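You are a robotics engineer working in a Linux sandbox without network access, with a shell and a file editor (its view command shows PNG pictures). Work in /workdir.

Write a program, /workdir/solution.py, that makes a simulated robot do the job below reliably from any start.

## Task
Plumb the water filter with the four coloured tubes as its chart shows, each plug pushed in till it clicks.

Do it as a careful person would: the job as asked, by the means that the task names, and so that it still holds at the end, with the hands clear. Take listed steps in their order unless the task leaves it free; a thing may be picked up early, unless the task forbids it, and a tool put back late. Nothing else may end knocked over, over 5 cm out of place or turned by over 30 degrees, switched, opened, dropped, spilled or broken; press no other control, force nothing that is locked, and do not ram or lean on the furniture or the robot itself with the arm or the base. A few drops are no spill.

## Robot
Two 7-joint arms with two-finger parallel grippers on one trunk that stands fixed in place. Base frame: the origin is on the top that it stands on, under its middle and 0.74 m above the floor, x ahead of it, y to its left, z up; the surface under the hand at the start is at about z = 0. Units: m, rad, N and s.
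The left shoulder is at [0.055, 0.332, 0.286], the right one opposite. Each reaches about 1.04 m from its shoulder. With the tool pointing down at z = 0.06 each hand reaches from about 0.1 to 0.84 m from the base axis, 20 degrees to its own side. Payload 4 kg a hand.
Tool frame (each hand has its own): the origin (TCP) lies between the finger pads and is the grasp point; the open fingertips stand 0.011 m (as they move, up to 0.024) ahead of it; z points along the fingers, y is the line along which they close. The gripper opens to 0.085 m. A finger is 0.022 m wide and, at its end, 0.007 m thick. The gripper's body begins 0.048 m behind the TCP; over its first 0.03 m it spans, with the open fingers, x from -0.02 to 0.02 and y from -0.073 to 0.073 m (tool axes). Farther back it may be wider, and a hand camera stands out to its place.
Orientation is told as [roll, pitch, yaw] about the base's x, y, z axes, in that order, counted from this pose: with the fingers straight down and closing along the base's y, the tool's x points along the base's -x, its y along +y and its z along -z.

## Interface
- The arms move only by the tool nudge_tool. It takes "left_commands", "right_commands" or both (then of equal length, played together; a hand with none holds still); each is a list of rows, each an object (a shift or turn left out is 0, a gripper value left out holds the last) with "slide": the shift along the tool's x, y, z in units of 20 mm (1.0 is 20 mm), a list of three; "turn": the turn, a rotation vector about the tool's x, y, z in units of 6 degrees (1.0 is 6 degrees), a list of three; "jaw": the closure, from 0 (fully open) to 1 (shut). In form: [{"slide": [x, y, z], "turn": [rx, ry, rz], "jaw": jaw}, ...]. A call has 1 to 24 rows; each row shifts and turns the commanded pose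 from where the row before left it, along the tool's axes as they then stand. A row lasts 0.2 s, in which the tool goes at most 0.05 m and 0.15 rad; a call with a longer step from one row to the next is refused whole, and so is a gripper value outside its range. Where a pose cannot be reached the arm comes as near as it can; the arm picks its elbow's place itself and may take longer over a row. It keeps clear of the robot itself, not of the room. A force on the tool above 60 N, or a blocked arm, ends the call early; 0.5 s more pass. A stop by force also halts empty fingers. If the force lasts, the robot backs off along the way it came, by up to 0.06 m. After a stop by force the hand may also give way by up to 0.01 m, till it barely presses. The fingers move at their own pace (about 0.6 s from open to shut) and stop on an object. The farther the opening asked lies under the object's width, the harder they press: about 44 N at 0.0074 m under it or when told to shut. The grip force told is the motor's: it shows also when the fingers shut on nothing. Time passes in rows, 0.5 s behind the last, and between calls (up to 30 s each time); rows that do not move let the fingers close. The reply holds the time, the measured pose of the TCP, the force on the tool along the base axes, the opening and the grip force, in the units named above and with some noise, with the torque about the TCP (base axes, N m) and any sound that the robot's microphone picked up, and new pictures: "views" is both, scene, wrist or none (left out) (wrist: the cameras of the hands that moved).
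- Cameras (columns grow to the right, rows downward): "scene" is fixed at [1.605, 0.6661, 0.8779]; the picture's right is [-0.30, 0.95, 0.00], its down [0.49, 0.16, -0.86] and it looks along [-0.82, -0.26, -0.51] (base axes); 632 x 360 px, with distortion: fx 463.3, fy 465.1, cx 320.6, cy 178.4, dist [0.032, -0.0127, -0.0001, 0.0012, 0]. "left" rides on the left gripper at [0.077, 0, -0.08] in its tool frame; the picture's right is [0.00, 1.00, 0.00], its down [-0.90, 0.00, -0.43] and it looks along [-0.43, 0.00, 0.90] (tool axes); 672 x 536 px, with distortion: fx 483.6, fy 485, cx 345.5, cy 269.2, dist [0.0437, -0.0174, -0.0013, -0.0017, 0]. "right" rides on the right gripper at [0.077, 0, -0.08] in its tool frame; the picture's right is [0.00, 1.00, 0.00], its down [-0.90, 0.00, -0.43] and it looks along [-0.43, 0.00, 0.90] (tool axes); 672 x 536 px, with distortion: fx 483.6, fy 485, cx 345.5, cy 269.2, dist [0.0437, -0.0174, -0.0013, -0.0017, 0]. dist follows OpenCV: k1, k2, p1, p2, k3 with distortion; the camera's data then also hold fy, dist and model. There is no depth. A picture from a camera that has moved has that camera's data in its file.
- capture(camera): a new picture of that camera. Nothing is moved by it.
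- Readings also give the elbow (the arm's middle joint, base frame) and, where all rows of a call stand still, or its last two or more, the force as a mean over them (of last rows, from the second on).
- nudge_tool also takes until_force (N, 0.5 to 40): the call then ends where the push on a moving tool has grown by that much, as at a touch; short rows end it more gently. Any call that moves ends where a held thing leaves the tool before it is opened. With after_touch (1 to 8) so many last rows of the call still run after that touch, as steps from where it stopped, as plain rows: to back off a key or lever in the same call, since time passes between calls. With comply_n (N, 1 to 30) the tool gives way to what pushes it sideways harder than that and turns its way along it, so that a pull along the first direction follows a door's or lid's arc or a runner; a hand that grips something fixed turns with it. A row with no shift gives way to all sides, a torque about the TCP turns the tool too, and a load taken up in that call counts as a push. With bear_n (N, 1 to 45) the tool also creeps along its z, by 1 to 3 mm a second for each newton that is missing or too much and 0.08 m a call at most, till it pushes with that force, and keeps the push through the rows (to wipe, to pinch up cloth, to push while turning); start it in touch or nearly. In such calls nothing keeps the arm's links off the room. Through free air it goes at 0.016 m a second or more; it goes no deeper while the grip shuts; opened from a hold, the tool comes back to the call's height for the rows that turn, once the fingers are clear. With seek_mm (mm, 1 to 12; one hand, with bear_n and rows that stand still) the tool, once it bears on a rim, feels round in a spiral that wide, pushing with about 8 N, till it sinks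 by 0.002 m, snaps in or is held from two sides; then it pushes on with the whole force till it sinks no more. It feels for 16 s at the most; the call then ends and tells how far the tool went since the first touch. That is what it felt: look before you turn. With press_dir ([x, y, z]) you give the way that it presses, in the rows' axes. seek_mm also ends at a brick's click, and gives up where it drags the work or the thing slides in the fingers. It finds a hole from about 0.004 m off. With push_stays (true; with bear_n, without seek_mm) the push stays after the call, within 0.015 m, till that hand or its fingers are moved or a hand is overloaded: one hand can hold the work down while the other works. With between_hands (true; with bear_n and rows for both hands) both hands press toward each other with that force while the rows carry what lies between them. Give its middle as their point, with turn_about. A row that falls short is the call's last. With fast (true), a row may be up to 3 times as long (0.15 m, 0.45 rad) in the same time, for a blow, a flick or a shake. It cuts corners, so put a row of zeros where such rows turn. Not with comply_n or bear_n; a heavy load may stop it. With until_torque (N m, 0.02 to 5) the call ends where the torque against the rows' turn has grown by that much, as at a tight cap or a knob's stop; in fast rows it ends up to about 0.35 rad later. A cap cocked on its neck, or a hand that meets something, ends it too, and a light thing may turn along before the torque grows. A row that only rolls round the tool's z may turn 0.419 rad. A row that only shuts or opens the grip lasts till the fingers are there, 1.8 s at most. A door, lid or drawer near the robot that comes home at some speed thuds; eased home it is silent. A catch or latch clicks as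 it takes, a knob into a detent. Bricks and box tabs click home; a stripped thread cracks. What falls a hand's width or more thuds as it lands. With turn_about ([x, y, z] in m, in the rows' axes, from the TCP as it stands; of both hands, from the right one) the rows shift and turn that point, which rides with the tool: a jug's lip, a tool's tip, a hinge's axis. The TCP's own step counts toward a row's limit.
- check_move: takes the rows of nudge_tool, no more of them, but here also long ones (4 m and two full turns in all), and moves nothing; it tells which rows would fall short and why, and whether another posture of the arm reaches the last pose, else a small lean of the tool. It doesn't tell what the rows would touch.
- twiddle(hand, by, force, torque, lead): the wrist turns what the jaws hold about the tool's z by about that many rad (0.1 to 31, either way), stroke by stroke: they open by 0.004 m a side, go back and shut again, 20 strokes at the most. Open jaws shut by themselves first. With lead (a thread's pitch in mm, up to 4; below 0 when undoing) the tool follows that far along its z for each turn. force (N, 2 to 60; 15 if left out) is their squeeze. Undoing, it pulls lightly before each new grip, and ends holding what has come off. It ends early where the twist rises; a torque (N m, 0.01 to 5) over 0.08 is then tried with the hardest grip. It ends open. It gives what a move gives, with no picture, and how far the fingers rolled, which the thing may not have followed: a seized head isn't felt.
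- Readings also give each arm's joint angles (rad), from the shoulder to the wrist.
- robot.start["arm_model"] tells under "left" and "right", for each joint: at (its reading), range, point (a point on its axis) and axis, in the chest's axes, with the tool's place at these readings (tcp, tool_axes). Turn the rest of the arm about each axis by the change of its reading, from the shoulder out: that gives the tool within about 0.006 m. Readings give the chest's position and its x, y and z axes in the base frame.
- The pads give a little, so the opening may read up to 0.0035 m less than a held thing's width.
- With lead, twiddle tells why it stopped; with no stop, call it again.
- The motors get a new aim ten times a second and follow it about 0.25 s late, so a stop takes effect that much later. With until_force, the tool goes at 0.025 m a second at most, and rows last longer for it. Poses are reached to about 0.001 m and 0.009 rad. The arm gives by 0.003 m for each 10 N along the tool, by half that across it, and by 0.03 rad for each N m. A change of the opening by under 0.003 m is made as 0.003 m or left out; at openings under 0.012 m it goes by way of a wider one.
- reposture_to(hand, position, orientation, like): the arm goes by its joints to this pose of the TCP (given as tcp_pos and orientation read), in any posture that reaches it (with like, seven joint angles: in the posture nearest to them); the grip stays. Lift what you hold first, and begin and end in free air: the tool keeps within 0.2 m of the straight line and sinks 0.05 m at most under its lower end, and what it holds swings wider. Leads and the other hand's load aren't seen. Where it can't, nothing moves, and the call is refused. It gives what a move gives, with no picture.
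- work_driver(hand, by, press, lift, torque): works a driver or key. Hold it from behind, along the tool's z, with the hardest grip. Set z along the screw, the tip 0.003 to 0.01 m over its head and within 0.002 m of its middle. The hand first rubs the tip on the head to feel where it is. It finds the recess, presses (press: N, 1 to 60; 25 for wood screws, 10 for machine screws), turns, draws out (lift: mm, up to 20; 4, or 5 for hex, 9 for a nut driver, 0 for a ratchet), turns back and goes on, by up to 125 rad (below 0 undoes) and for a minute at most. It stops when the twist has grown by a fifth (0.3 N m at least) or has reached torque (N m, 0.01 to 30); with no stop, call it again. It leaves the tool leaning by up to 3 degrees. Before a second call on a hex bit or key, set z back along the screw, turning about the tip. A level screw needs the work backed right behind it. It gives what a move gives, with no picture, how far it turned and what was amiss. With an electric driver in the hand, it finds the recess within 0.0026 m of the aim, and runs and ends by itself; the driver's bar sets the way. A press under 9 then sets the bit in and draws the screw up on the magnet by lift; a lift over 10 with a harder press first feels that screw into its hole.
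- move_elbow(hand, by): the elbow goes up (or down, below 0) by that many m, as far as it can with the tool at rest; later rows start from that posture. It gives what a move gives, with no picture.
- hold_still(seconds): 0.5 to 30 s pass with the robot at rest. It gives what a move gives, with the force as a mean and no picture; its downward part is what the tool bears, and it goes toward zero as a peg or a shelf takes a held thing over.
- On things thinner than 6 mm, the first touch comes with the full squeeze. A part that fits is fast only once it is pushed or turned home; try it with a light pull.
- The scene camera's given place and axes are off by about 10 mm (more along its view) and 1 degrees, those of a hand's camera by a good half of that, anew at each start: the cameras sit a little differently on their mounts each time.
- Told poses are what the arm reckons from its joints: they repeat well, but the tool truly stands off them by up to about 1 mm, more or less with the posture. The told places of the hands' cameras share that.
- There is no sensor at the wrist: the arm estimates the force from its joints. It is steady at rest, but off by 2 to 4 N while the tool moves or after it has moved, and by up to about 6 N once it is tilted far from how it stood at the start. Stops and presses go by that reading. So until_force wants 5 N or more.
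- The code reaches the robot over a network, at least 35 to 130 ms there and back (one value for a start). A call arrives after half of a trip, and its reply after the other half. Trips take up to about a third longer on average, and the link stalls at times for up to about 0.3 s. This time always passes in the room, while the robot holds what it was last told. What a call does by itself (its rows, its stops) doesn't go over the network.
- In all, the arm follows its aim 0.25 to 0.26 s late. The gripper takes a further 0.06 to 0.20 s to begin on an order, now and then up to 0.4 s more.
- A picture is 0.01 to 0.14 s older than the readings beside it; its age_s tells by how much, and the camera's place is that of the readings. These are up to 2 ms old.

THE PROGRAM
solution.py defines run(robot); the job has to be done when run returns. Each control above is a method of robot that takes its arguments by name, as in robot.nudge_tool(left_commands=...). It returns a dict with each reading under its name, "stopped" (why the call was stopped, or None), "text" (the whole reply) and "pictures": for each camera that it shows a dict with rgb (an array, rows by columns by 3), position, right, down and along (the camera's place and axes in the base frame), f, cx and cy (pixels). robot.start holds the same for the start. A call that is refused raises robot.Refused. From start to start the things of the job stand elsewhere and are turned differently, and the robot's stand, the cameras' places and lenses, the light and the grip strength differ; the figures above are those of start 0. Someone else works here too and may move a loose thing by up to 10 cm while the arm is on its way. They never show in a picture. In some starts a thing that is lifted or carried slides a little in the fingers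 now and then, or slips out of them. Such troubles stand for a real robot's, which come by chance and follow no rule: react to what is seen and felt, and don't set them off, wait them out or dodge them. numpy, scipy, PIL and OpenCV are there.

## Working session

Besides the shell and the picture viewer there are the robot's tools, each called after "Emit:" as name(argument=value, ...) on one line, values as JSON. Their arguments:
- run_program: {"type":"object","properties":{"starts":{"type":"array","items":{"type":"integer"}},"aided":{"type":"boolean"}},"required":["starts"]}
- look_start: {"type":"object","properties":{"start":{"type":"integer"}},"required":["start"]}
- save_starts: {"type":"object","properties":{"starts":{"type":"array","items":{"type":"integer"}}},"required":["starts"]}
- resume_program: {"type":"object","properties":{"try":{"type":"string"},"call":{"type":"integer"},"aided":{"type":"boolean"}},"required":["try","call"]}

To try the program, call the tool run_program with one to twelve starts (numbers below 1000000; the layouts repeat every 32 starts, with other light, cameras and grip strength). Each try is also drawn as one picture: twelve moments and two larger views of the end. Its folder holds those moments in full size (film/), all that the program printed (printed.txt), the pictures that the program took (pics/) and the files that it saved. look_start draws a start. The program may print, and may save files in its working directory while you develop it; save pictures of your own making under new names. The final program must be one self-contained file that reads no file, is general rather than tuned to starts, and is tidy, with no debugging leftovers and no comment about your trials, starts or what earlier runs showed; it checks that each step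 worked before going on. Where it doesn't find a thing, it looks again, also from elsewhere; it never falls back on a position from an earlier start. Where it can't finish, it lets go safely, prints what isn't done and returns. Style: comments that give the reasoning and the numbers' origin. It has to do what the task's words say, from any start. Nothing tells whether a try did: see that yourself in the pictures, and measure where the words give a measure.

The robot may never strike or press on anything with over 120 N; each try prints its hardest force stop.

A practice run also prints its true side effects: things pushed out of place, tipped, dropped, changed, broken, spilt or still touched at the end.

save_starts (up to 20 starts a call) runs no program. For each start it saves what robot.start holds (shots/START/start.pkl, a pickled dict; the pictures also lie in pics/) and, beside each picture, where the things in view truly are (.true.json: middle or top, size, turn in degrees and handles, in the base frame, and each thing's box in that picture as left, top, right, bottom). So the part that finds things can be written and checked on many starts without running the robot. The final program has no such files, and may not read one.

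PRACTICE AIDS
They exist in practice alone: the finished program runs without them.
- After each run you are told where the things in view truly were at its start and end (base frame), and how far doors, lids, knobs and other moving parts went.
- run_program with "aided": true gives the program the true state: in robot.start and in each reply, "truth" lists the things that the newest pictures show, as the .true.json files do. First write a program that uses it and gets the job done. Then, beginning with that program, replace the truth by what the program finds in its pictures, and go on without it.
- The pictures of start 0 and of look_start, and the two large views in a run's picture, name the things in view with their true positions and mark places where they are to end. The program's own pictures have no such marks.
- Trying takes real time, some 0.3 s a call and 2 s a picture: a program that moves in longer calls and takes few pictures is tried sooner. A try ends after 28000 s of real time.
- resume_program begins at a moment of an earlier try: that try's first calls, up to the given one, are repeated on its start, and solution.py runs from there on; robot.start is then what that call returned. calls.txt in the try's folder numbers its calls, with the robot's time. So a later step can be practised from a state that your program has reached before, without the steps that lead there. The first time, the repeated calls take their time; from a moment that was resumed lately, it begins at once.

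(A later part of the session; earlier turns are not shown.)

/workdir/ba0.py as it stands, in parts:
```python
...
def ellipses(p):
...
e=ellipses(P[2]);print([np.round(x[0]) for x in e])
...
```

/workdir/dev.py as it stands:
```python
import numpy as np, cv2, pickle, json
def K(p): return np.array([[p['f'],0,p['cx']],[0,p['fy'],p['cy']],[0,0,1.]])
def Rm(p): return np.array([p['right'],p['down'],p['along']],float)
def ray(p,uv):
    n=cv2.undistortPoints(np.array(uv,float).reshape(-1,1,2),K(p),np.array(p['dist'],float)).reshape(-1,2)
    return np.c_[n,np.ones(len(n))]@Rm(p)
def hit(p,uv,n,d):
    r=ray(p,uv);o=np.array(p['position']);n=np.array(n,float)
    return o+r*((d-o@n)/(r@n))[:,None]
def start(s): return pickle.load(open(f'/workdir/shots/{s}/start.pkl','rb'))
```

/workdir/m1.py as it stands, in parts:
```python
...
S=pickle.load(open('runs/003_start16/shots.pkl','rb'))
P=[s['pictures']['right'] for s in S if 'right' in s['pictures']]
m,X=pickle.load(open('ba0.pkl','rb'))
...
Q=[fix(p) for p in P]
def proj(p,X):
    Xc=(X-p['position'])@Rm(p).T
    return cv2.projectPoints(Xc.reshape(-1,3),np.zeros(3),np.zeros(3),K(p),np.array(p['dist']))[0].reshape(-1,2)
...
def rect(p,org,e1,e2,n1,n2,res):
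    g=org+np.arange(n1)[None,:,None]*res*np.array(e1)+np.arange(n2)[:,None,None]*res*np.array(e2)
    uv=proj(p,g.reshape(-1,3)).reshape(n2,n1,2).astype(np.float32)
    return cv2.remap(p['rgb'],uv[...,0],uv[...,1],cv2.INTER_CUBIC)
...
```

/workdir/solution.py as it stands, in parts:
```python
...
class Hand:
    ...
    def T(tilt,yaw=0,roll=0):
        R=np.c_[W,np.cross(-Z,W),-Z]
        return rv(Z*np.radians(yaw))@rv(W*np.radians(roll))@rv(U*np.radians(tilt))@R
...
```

View /workdir/v/a.png

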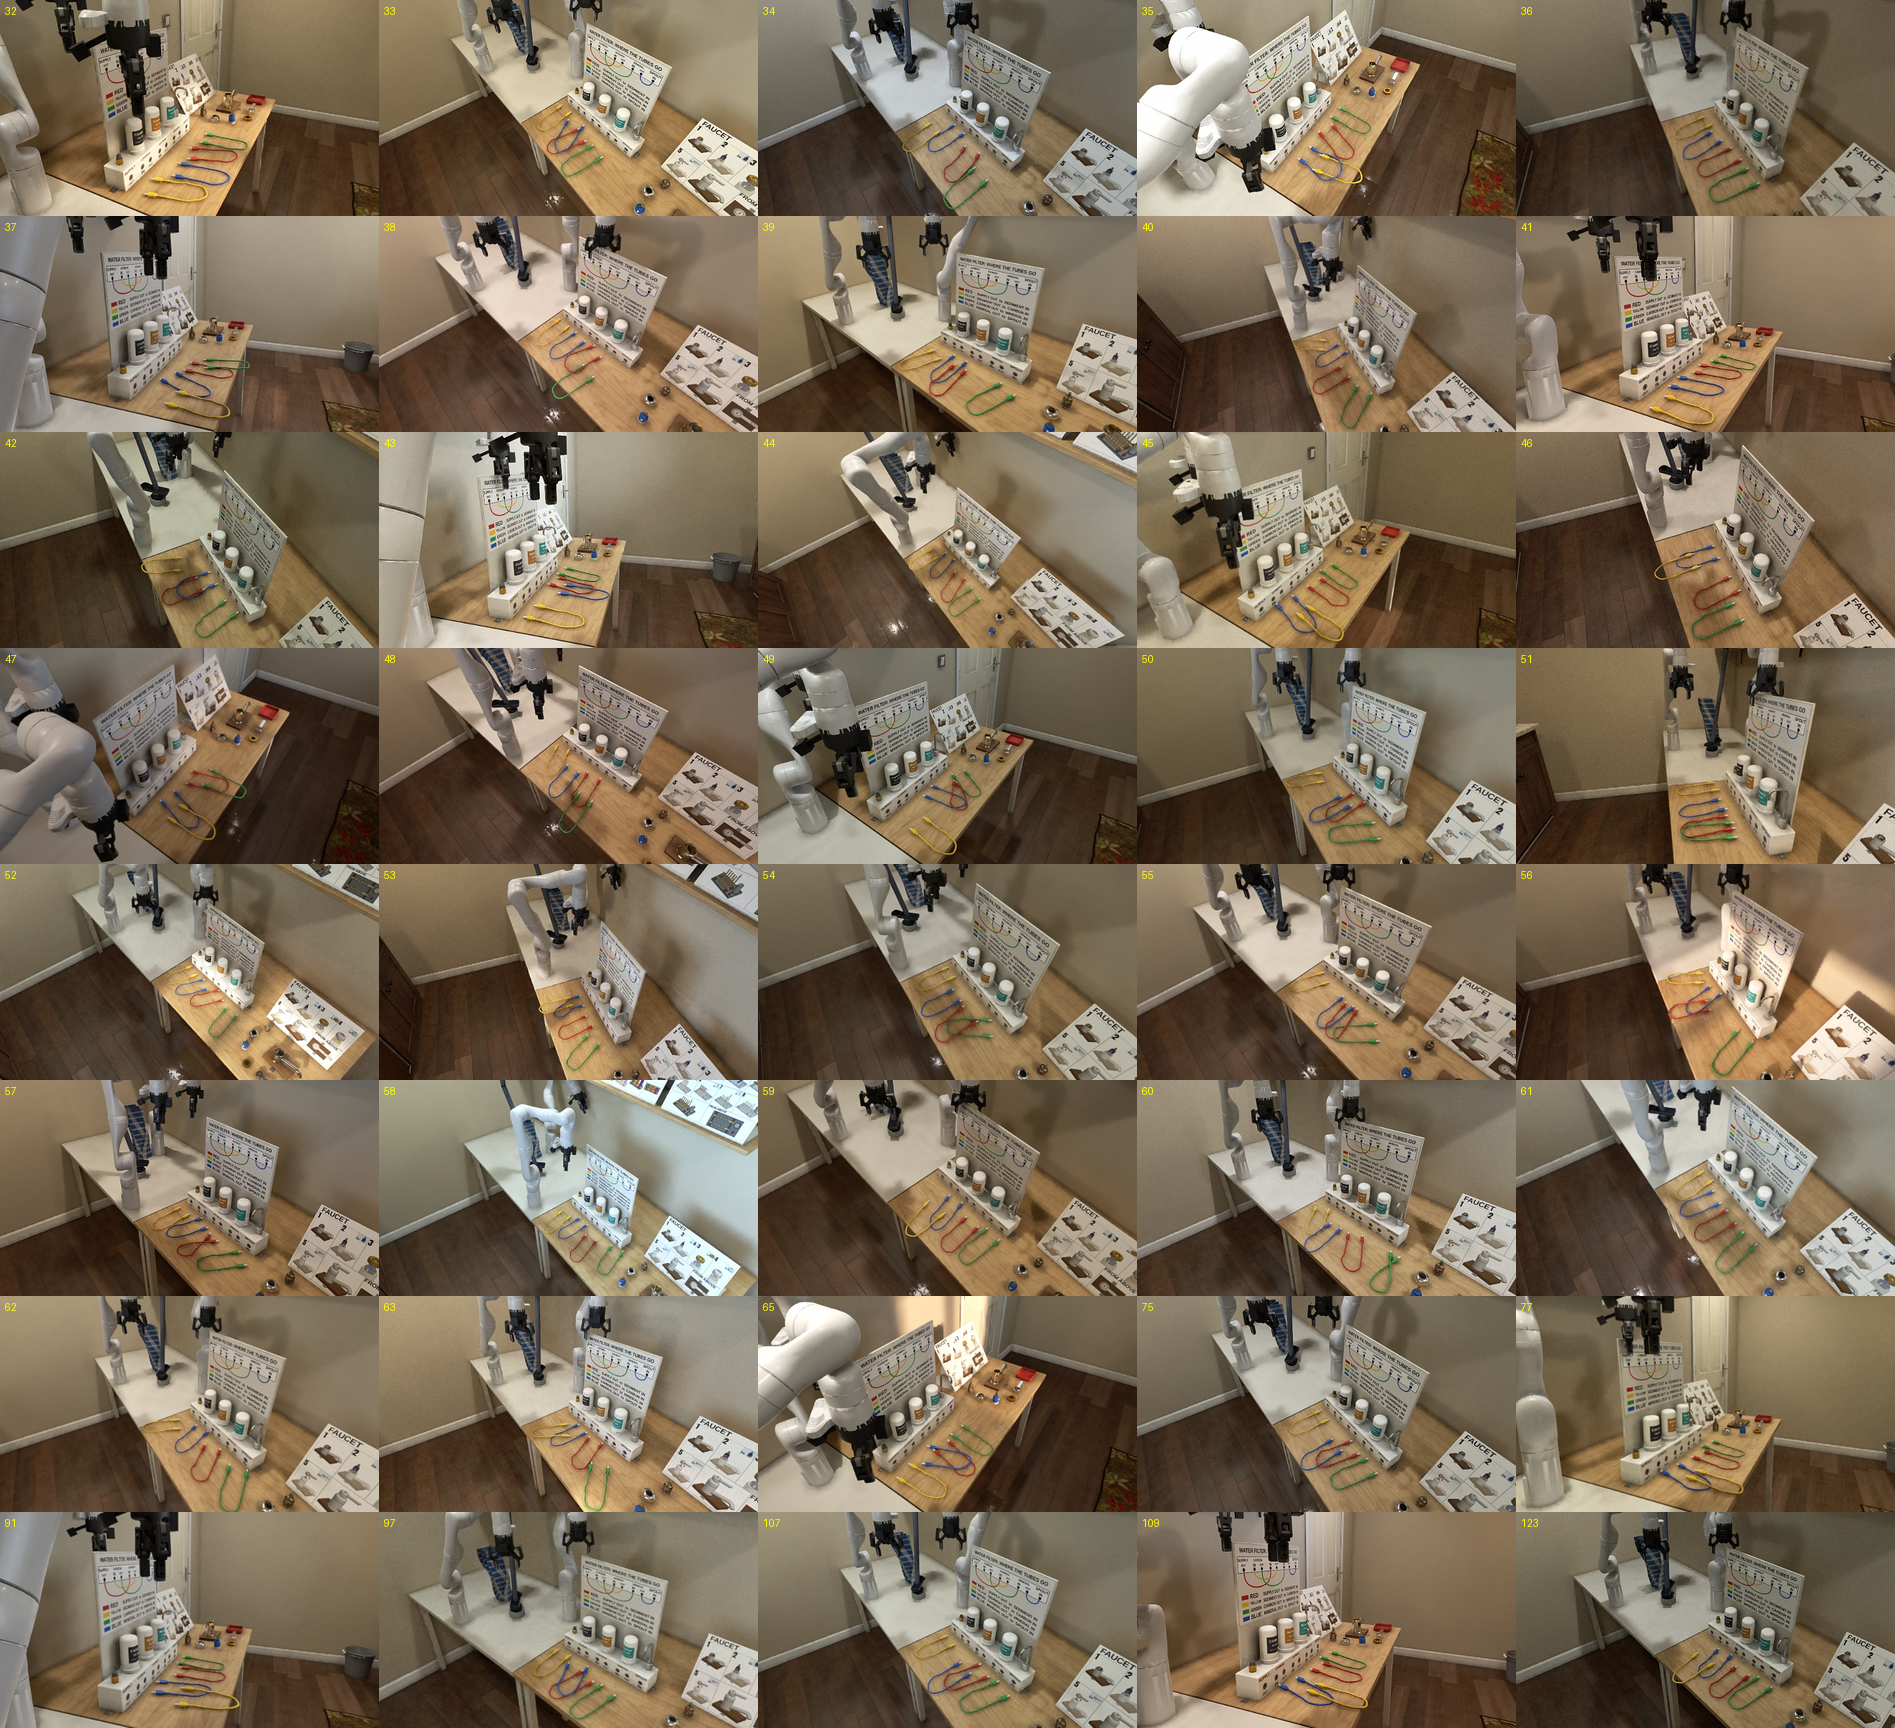

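```bash
cd /workdir; cat > ba1.py <<'E'
exec(open('ba0.py').read().split("# initial guess")[0])
m,X=pickle.load(open('ba0.pkl','rb'))
SY=np.array([-.215,-.146,-.094,-.026,.026,.094,.146,.215])
E_=[ellipses(p) for p in P];obs=[]
U=X[7]-X[0];U[2]=0;U/=np.linalg.norm(U);t=np.arange(16)*np.pi/8;ring=0.011*(np.outer(np.cos(t),U)+np.outer(np.sin(t),[0,0,1]))
for i,p in enumerate(P):
    c=np.array([e[0] for e in E_[i]])
    for k,q in enumerate(proj(p,X,m)):
        d=np.linalg.norm(c-q,axis=1)
        if d.min()<3: obs.append((i,k,c[d.argmin()]-(np.array(cv2.fitEllipse(proj(p,X[k]+ring,m).astype(np.float32))[0])-q)))
def model(x): return np.c_[x[6]-np.sin(x[8])*SY,x[7]+np.cos(x[8])*SY,np.full(8,x[9])]
for wz in (1e-3,1e4):
    def f(x): 
        XX=model(x);return np.concatenate([proj(P[i],XX[k],x[:6])[0]-c for i,k,c in obs]+[x[:3]/0.005*.3,x[3:6]/0.01*.3,[(x[9]-0.04)*wz]])
    r=least_squares(f,np.r_[m,0.5425,-0.4506,np.radians(-135.35),0.04],x_scale=0.01)
    print(r.x,np.degrees(r.x[8]),np.sqrt(np.mean(r.fun**2)),np.sqrt(np.diag(np.linalg.inv(r.jac.T@r.jac)))*0.4)
pickle.dump((r.x[:6],model(r.x)),open('ba0.pkl','wb'))
E
cp ba0.pkl ba0_old.pkl; python3 ba1.py; python3 m1.py; cat > m3.py <<'E'
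from m1 import *
ims=[rect(Q[2],np.array([-0.013,-0.26,0.22]),(0,1,0),(0,0,-1),1040,300,0.0005),rect(Q[3],np.array([-0.091,-0.26,0.44]),(0,1,0),(0,0,-1),1040,440,0.0005)]
cv2.imwrite('v/a.png',np.vstack(ims)[...,::-1])
print(hit(Q[3],[(537,441),(461,440),(403,440),(328,440),(271,440),(196,440),(60,441)],[1,0,0],-0.091))
print(hit(Q[2],[(0,297),(14,300),(30,270),(55,180)],[0,1,0],0.215))
print('table edge',hit(Q[0],[(400,5),(300,20),(150,140),(30,255),(600,215)],[0,0,1],0))
print('wall',hit(Q[2],[(620,262),(660,262)],[0,0,1],0))
E
python3 m3.py
```

```text
dict_keys(['position', 'right', 'down', 'along', 'f', 'cx', 'cy', 'fy', 'dist', 'model', 'age_s', 'rgb'])
[-0.0064 -0.0043  0.0025  0.0059  0.0087  0.0015  0.5425 -0.4505 -2.36    0.0381] -135.21846274578377 0.3718380958927684 [0.0002 0.0002 0.0001 0.0003 0.0003 0.0003 0.0002 0.0002 0.0005 0.0002]
[-0.0068 -0.0028  0.0016  0.0058  0.0094  0.0015  0.5429 -0.4503 -2.3603  0.0399] -135.2374509694478 0.5087936343073405 [0.0002 0.0001 0.0001 0.0003 0.0003 0.0003 0.0002 0.0002 0.0005 0.    ]
[ 0.5429 -0.4503  0.    ] -135.2374509694478
(array([-0.0935, -0.178 ,  0.2512]), [array([0.2, 0. ]), array([-0.2,  0. ])])
(array([-0.0925, -0.1775,  0.2756]), [array([0.1, 0. ]), array([-0.1,  0. ])])
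can (array([-0.0043, -0.004 ,  0.2214]), [array([-0.1,  0. ]), array([0.1, 0. ])])
blk top front [[ 0.      0.0028  0.0785]
 [ 0.     -0.248   0.0791]] back [[-0.0911  0.1055  0.08  ]
 [-0.0972 -0.2819  0.08  ]]
can edges [[-0.045   0.0321  0.1757]
 [-0.045  -0.031   0.1757]
 [-0.045  -0.0888  0.176 ]
 [-0.045  -0.1537  0.1767]]
board [[-0.088   0.2108  0.2354]
 [-0.088  -0.2149  0.2364]
 [-0.088   0.2085  0.2354]]
[[-0.091  -0.1744  0.4154]
 [-0.091  -0.1187  0.4149]
 [-0.091  -0.0759  0.4149]
 [-0.091  -0.0203  0.4148]
 [-0.091   0.0218  0.4145]
 [-0.091   0.077   0.4141]
 [-0.091   0.1756  0.4136]]
[[-0.0415  0.215   0.2295]
 [-0.0557  0.215   0.2264]
 [-0.063   0.215   0.1987]
 [-0.062   0.215   0.1156]]
table edge [[ 0.2103 -0.2998  0.    ]
 [ 0.2686 -0.2234  0.    ]
 [ 0.3037 -0.0288  0.    ]
 [ 0.3231  0.1772  0.    ]
 [-0.1064 -0.3209  0.    ]]
wall [[-0.4844 -0.5018  0.    ]
 [-0.4862 -0.5702  0.    ]]
```

View /workdir/v/a.png

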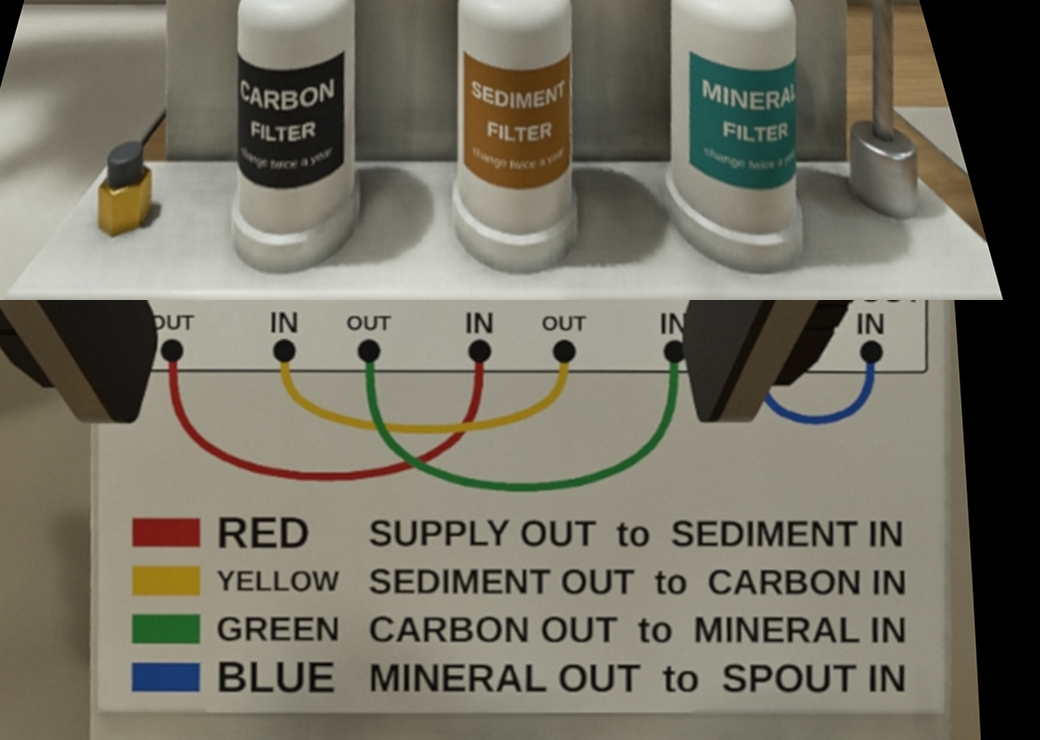

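```bash
mkdir -p /workdir/src; cd /workdir/src; cat > a_head.py <<'E'
"""Plumb the water filter: find it, read its chart, and plug in the four tubes with one hand.

Nearly everything is reckoned in the filter's frame: the origin lies on the table under the middle
of the face with the sockets, x points out of that face, y along it to a viewer's right, z up.
Lengths are in metres. The sizes of the filter and the plugs were measured in hand-camera pictures.
"""
import itertools

import cv2
import numpy as np
from scipy.optimize import least_squares, minimize
from scipy.spatial.transform import Rotation

X, Y, Z = np.eye(3)
COLOURS = ("red", "yellow", "green", "blue")

# The filter: eight sockets in a row, each a dark disc round a hole, and above them the chart,
# which draws that row to a smaller scale as eight black dots with a coloured line under each.
SOCKET_Y = np.array([-0.215, -0.146, -0.094, -0.026, 0.026, 0.094, 0.146, 0.215])
SOCKETS = np.c_[np.zeros(8), SOCKET_Y, np.full(8, 0.040)]
DISC_RADIUS = 0.011
CHART_X = -0.091
DOTS = np.c_[np.full(8, CHART_X), 0.813 * SOCKET_Y, np.full(8, 0.414)]
DOT_RADIUS = 0.0058


# ---------------------------------------------------------------- geometry and cameras

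def turn(vector):
    """The rotation matrix of a rotation vector."""
    return cv2.Rodrigues(np.asarray(vector, float))[0]


def turn_vector(matrix):
    return Rotation.from_matrix(matrix).as_rotvec()


def unit(vector):
    return vector / np.linalg.norm(vector)


class Frame:
    """An upright frame that stands on the table, given by its place and yaw in the base frame."""

    def __init__(self, x=0.0, y=0.0, yaw=0.0):
        self.numbers = np.array([x, y, yaw])
        self.origin = np.array([x, y, 0.0])
        self.axes = turn(yaw * Z)

    def from_base(self, points):
        return (np.asarray(points) - self.origin) @ self.axes

    def to_base(self, points):
        return np.asarray(points) @ self.axes.T + self.origin


class View:
    """A picture and its camera in a frame. mount is how the camera truly sits, as a shift and a
    rotation vector in the camera's own axes."""

    def __init__(self, picture, frame=Frame(), mount=np.zeros(6)):
        self.picture = picture
        self.rgb = picture["rgb"]
        told = Rotation.from_matrix(np.array([picture[k] for k in ("right", "down", "along")]).T).as_matrix()
        self.position = frame.from_base(picture["position"] + told @ mount[:3])
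        self.axes = frame.axes.T @ told @ turn(mount[3:])
        self.focal = np.array([picture["f"], picture.get("fy", picture["f"])])
        self.centre = np.array([picture["cx"], picture["cy"]])
        self.dist = np.array(picture.get("dist", np.zeros(5)), float)

    def project(self, points):
        """Pixels of points (any shape, x y z last); those behind or far beside the camera land outside."""
        local = (points - self.position) @ self.axes
        depth = np.maximum(local[..., 2], 1e-4)
        x, y = np.clip(local[..., 0] / depth, -1.5, 1.5), np.clip(local[..., 1] / depth, -1.5, 1.5)
        k1, k2, p1, p2, k3 = self.dist
        r2 = np.minimum(x * x + y * y, 2.0)
        gain = 1 + r2 * (k1 + r2 * (k2 + r2 * k3))
        u = x * gain + 2 * p1 * x * y + p2 * (r2 + 2 * x * x)
        v = y * gain + p1 * (r2 + 2 * y * y) + 2 * p2 * x * y
        return np.stack([u, v], -1) * self.focal + self.centre

    def ray(self, pixel):
        flat = cv2.undistortPoints(((np.asarray(pixel, float) - self.centre) / self.focal).reshape(1, 1, 2),
                                   np.eye(3), self.dist).ravel()
        return self.axes @ np.r_[flat, 1.0]

    def sample(self, image, points, outside=0.0):
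        """What an image of the picture's size holds where these points appear."""
        return read_pixels(image, self.project(points), outside)


def read_pixels(image, pixels, outside=0.0):
    """Bilinear look-up at pixels of any shape."""
    flat = pixels.reshape(-1, 2).astype(np.float32)
    count, row = len(flat), 1024          # remap takes no side over 32767, so fold the list into rows
    flat = np.pad(flat, ((0, -count % row), (0, 0))).reshape(-1, row, 2)
    values = cv2.remap(image, flat, None, cv2.INTER_LINEAR, borderValue=(outside,) * 4)
    return values.reshape((-1,) + image.shape[2:])[:count].reshape(pixels.shape[:-1] + image.shape[2:])


def log_colour(rgb, blur):
    """Log RGB: light and colour cast then only add a constant. The 10 keeps dark noise down."""
    return np.log(cv2.GaussianBlur(rgb.astype(np.float32), (0, 0), blur) + 10)


E
cat > b_locate.py <<'E'
# ---------------------------------------------------------------- finding the filter roughly

# Coloured patches as (middle, ways to white next to it, log colour against that white, weight).
LABELS = [((-0.017, y, 0.152), [(0, 0, 0.055), (0, 0, -0.045)], colour, 2.0) for y, colour in
          ((-0.12, (-1.0, -1.0, -1.0)), (0.0, (-0.12, -0.5, -1.2)), (0.12, (-1.0, -0.25, -0.25)))]
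SWATCHES = [((CHART_X, -0.177, z), [(0, -0.026, 0)], colour, 1.0) for z, colour in
            ((0.323, (-0.2, -1.6, -1.6)), (0.299, (0.0, -0.15, -1.8)),
             (0.275, (-1.6, -0.4, -1.1)), (0.251, (-1.6, -0.85, 0.0)))]
SPOTS = ([(s, [(0, 0.02, 0), (0, -0.02, 0), (0, 0, 0.017)], (-1.0, -1.0, -1.0), 0.7) for s in SOCKETS]
         + [(d, [(0, 0.014, 0), (0, -0.014, 0)], (-1.0, -1.0, -1.0), 0.4) for d in DOTS])


def patch_score(view, image, poses, patches):
    """How well the patches show at each pose (x, y, z, yaw) of the filter. A hidden patch only
    fails to add its share, so an arm in front of the filter does no harm."""
    cos, sin = np.cos(poses[:, 3]), np.sin(poses[:, 3])

    def colour_at(p):
        placed = poses[:, :3] + np.c_[cos * p[0] - sin * p[1], sin * p[0] + cos * p[1], np.full(len(poses), p[2])]
        return view.sample(image, placed, np.nan)

    shade_counts_half = np.eye(3) - 0.5 / 3
    total = 0
    for middle, ways, colour, weight in patches:
        expected = shade_counts_half @ colour
        inner = colour_at(middle)
        shares = []
        for way in ways:
            seen = np.nan_to_num(inner - colour_at(np.add(middle, way))) @ shade_counts_half
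            size = np.linalg.norm(seen, axis=1) + 1e-6
            strength = np.tanh(2.5 * size / np.linalg.norm(expected))
            shares.append(strength * np.clip((seen @ unit(expected) / size - 0.6) / 0.35, 0, 1))
        total = total + weight * np.min(shares, axis=0)
    facing = (view.position[0] - poses[:, 0]) * cos + (view.position[1] - poses[:, 1]) * sin > 0.05
    return total * facing


def locate_filter(view):
    """The filter's frame to a few centimetres, or None. A grid over everything within reach is tried
    on the big labels, then the best places are refined on all marks. The height is left free by
    3 cm, since a camera's axes may be a degree off."""
    grid = np.stack(np.meshgrid(np.arange(0.1, 1.0, 0.02), np.arange(-0.9, 0.9, 0.02), (-0.025, 0, 0.025),
                                np.radians(np.arange(0, 360, 8))), -1).reshape(-1, 4)
    scores = patch_score(view, log_colour(view.rgb, 1.5), grid, LABELS)
    image = log_colour(view.rgb, 0.7)
    random = np.random.default_rng(0)
    best, best_score = None, 0.0
    for _ in range(25):
        pose = grid[scores.argmax()]
        scores[np.abs((grid - pose) / (0.035, 0.035, 0.03, 0.2)).max(axis=1) < 1] = 0
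        for spread, count in ((1.0, 5000), (0.4, 1500), (0.15, 500)):
            trials = np.vstack([pose, pose + spread * random.normal(size=(count, 4)) * (0.015, 0.015, 0.012, 0.1)])
            fit = patch_score(view, image, trials, LABELS + SWATCHES + SPOTS)
            pose = trials[fit.argmax()]
        if fit.max() > best_score:
            best, best_score = pose, fit.max()
    print(best_score, best[2])
    return Frame(*best[[0, 1, 3]]) if best_score > 9.5 else None


E
cd ..; cat > t_loc.py <<'E'
import sys,time,os
exec(open('src/a_head.py').read()+open('src/b_locate.py').read().replace('> 9.5','> 0').replace('print(best_score, best[2])','global BS;BS=(best_score,best[2])'))
from dev import start
import pickle
L=sorted(map(int,os.listdir('shots')),key=lambda s:(s%32,s));out={}
for s in L[int(sys.argv[1])::2]:
    t=time.time();f=locate_filter(View(start(s)['pictures']['scene']));out[s]=f.numbers
    print(s%32,s,np.round(f.numbers[:2],3),round((np.degrees(f.numbers[2])+180)%360-180,1),np.round(BS,3),round(time.time()-t,1),flush=True)
pickle.dump(out,open(f'loc{sys.argv[1]}.pkl','wb'))
E
export OMP_NUM_THREADS=1; python3 t_loc.py 0 > l0.txt & python3 t_loc.py 1 > l1.txt; wait; sort -n -k1,1 -k2,2 l0.txt l1.txt
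```

```text
0 0 [0.475 0.473] -44.3 [1.7239e+01 3.0000e-03] 2.7
0 32 [0.534 0.462] -46.5 [ 1.6254e+01 -1.5000e-02] 2.7
1 1 [0.52  0.508] -45.3 [1.687e+01 5.000e-03] 2.8
1 33 [0.504 0.477] -45.5 [1.8015e+01 6.0000e-03] 2.8
1 65 [0.539 0.488] -45.7 [ 1.7311e+01 -4.0000e-03] 2.7
1 97 [0.542 0.478] -43.7 [17.82  -0.023] 2.7
2 2 [0.512 0.446] -44.6 [ 1.7604e+01 -9.0000e-03] 2.7
2 34 [0.537 0.466] -45.3 [ 1.7749e+01 -1.5000e-02] 2.8
3 3 [0.515 0.461] -44.1 [ 1.792e+01 -1.100e-02] 2.8
3 35 [0.542 0.5  ] -46.1 [ 1.477e+01 -2.000e-03] 2.7
4 4 [0.516 0.475] -44.1 [ 1.7272e+01 -7.0000e-03] 2.8
4 36 [0.504 0.469] -45.0 [1.6698e+01 6.0000e-03] 2.8
5 5 [0.525 0.484] -45.2 [ 1.7612e+01 -6.0000e-03] 2.8
5 37 [0.532 0.491] -45.5 [ 1.6597e+01 -4.0000e-03] 2.7
6 6 [0.519 0.475] -45.7 [1.7772e+01 2.0000e-03] 2.8
6 38 [0.508 0.466] -44.4 [ 1.7651e+01 -1.0000e-03] 2.8
7 7 [0.522 0.462] -44.5 [1.6453e+01 8.0000e-03] 2.8
7 39 [0.483 0.462] -44.6 [17.936 -0.   ] 2.8
8 8 [ 0.507 -0.475] -134.2 [ 1.6677e+01 -3.0000e-03] 2.9
8 40 [ 0.529 -0.485] -134.3 [ 1.4184e+01 -2.0000e-03] 2.9
9 9 [0.524 0.485] -44.1 [ 1.791e+01 -1.600e-02] 2.8
9 41 [0.527 0.474] -45.7 [ 1.7613e+01 -1.7000e-02] 3.0
10 10 [ 0.541 -0.451] -135.9 [1.2986e+01 8.0000e-03] 2.6
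10 42 [ 0.552 -0.485] -135.9 [ 1.6987e+01 -6.0000e-03] 2.7
11 11 [0.536 0.463] -45.2 [ 1.8195e+01 -1.1000e-02] 2.6
11 43 [0.508 0.457] -43.5 [14.637  0.025] 2.8
11 75 [0.544 0.46 ] -44.4 [ 1.802e+01 -1.100e-02] 2.9
11 107 [0.52  0.484] -45.9 [ 1.7841e+01 -9.0000e-03] 2.8
12 12 [ 0.5   -0.495] -135.4 [16.425 -0.017] 2.9
12 44 [ 0.476 -0.503] -136.8 [13.053  0.016] 2.9
13 13 [0.521 0.465] -43.7 [ 1.7746e+01 -7.0000e-03] 2.9
13 45 [0.511 0.463] -46.1 [ 1.6825e+01 -3.0000e-03] 2.8
13 77 [0.54  0.479] -45.6 [1.7692e+01 1.1000e-02] 2.8
13 109 [0.538 0.488] -45.7 [17.725  0.022] 2.8
14 14 [ 0.542 -0.445] -134.5 [12.797 -0.028] 3.0
14 46 [ 0.536 -0.459] -135.1 [1.7395e+01 7.0000e-03] 3.0
15 15 [0.504 0.457] -44.3 [1.6703e+01 7.0000e-03] 2.9
15 47 [0.533 0.474] -44.4 [1.7661e+01 3.0000e-03] 2.8
16 16 [ 0.534 -0.436] -135.9 [1.8038e+01 5.0000e-03] 2.9
16 48 [ 0.548 -0.433] -135.2 [ 1.7682e+01 -1.1000e-02] 3.0
17 17 [0.532 0.461] -44.7 [17.692  0.02 ] 2.9
17 49 [0.502 0.47 ] -44.0 [17.25  0.  ] 2.9
18 18 [0.52  0.469] -43.9 [16.559  0.   ] 2.8
18 50 [0.508 0.476] -44.8 [ 1.7794e+01 -1.3000e-02] 2.8
19 19 [0.54  0.466] -47.4 [1.5666e+01 1.2000e-02] 2.9
19 51 [0.533 0.48 ] -46.2 [1.5273e+01 1.2000e-02] 2.9
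20 20 [0.51  0.444] -45.9 [16.997  0.031] 2.8
20 52 [0.49  0.485] -46.4 [1.5541e+01 1.5000e-02] 2.8
21 21 [ 0.489 -0.48 ] -135.4 [17.398  0.018] 2.8
21 53 [ 0.52  -0.483] -135.6 [ 1.5197e+01 -5.0000e-03] 2.8
22 22 [ 0.543 -0.455] -134.6 [ 1.6476e+01 -2.0000e-03] 2.9
22 54 [ 0.556 -0.453] -135.8 [ 1.7437e+01 -8.0000e-03] 2.8
23 23 [0.522 0.45 ] -44.6 [ 1.7358e+01 -1.0000e-03] 2.7
23 55 [0.529 0.475] -45.4 [1.7621e+01 1.3000e-02] 2.7
24 24 [0.506 0.467] -44.9 [ 1.7448e+01 -8.0000e-03] 3.0
24 56 [0.55  0.464] -44.6 [15.482  0.024] 2.8
25 25 [ 0.536 -0.451] -135.3 [1.7592e+01 1.6000e-02] 3.4
25 57 [ 0.52  -0.447] -134.3 [ 1.8115e+01 -1.7000e-02] 3.1
26 26 [ 0.508 -0.477] -134.9 [ 1.6038e+01 -4.0000e-03] 3.1
26 58 [ 0.514 -0.474] -134.8 [ 1.5999e+01 -1.0000e-02] 3.3
27 27 [0.532 0.477] -45.9 [ 1.6536e+01 -6.0000e-03] 3.1
27 59 [0.546 0.443] -45.0 [1.6929e+01 1.5000e-02] 3.2
27 91 [0.517 0.485] -44.3 [ 1.4554e+01 -8.0000e-03] 3.1
27 123 [0.499 0.483] -45.8 [ 1.804e+01 -1.200e-02] 3.2
28 28 [0.511 0.465] -43.8 [ 1.715e+01 -8.000e-03] 3.1
28 60 [0.529 0.474] -44.9 [ 1.8022e+01 -1.1000e-02] 3.0
29 29 [ 0.525 -0.479] -134.6 [ 1.5618e+01 -5.0000e-03] 3.2
29 61 [ 0.514 -0.476] -135.5 [16.849  0.   ] 3.2
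30 30 [0.541 0.472] -44.4 [17.554 -0.019] 3.1
30 62 [0.553 0.463] -44.2 [1.7537e+01 4.0000e-03] 3.2
31 31 [0.505 0.471] -44.9 [ 1.8062e+01 -1.6000e-02] 3.3
31 63 [0.531 0.467] -45.0 [ 1.7809e+01 -8.0000e-03] 3.1
```

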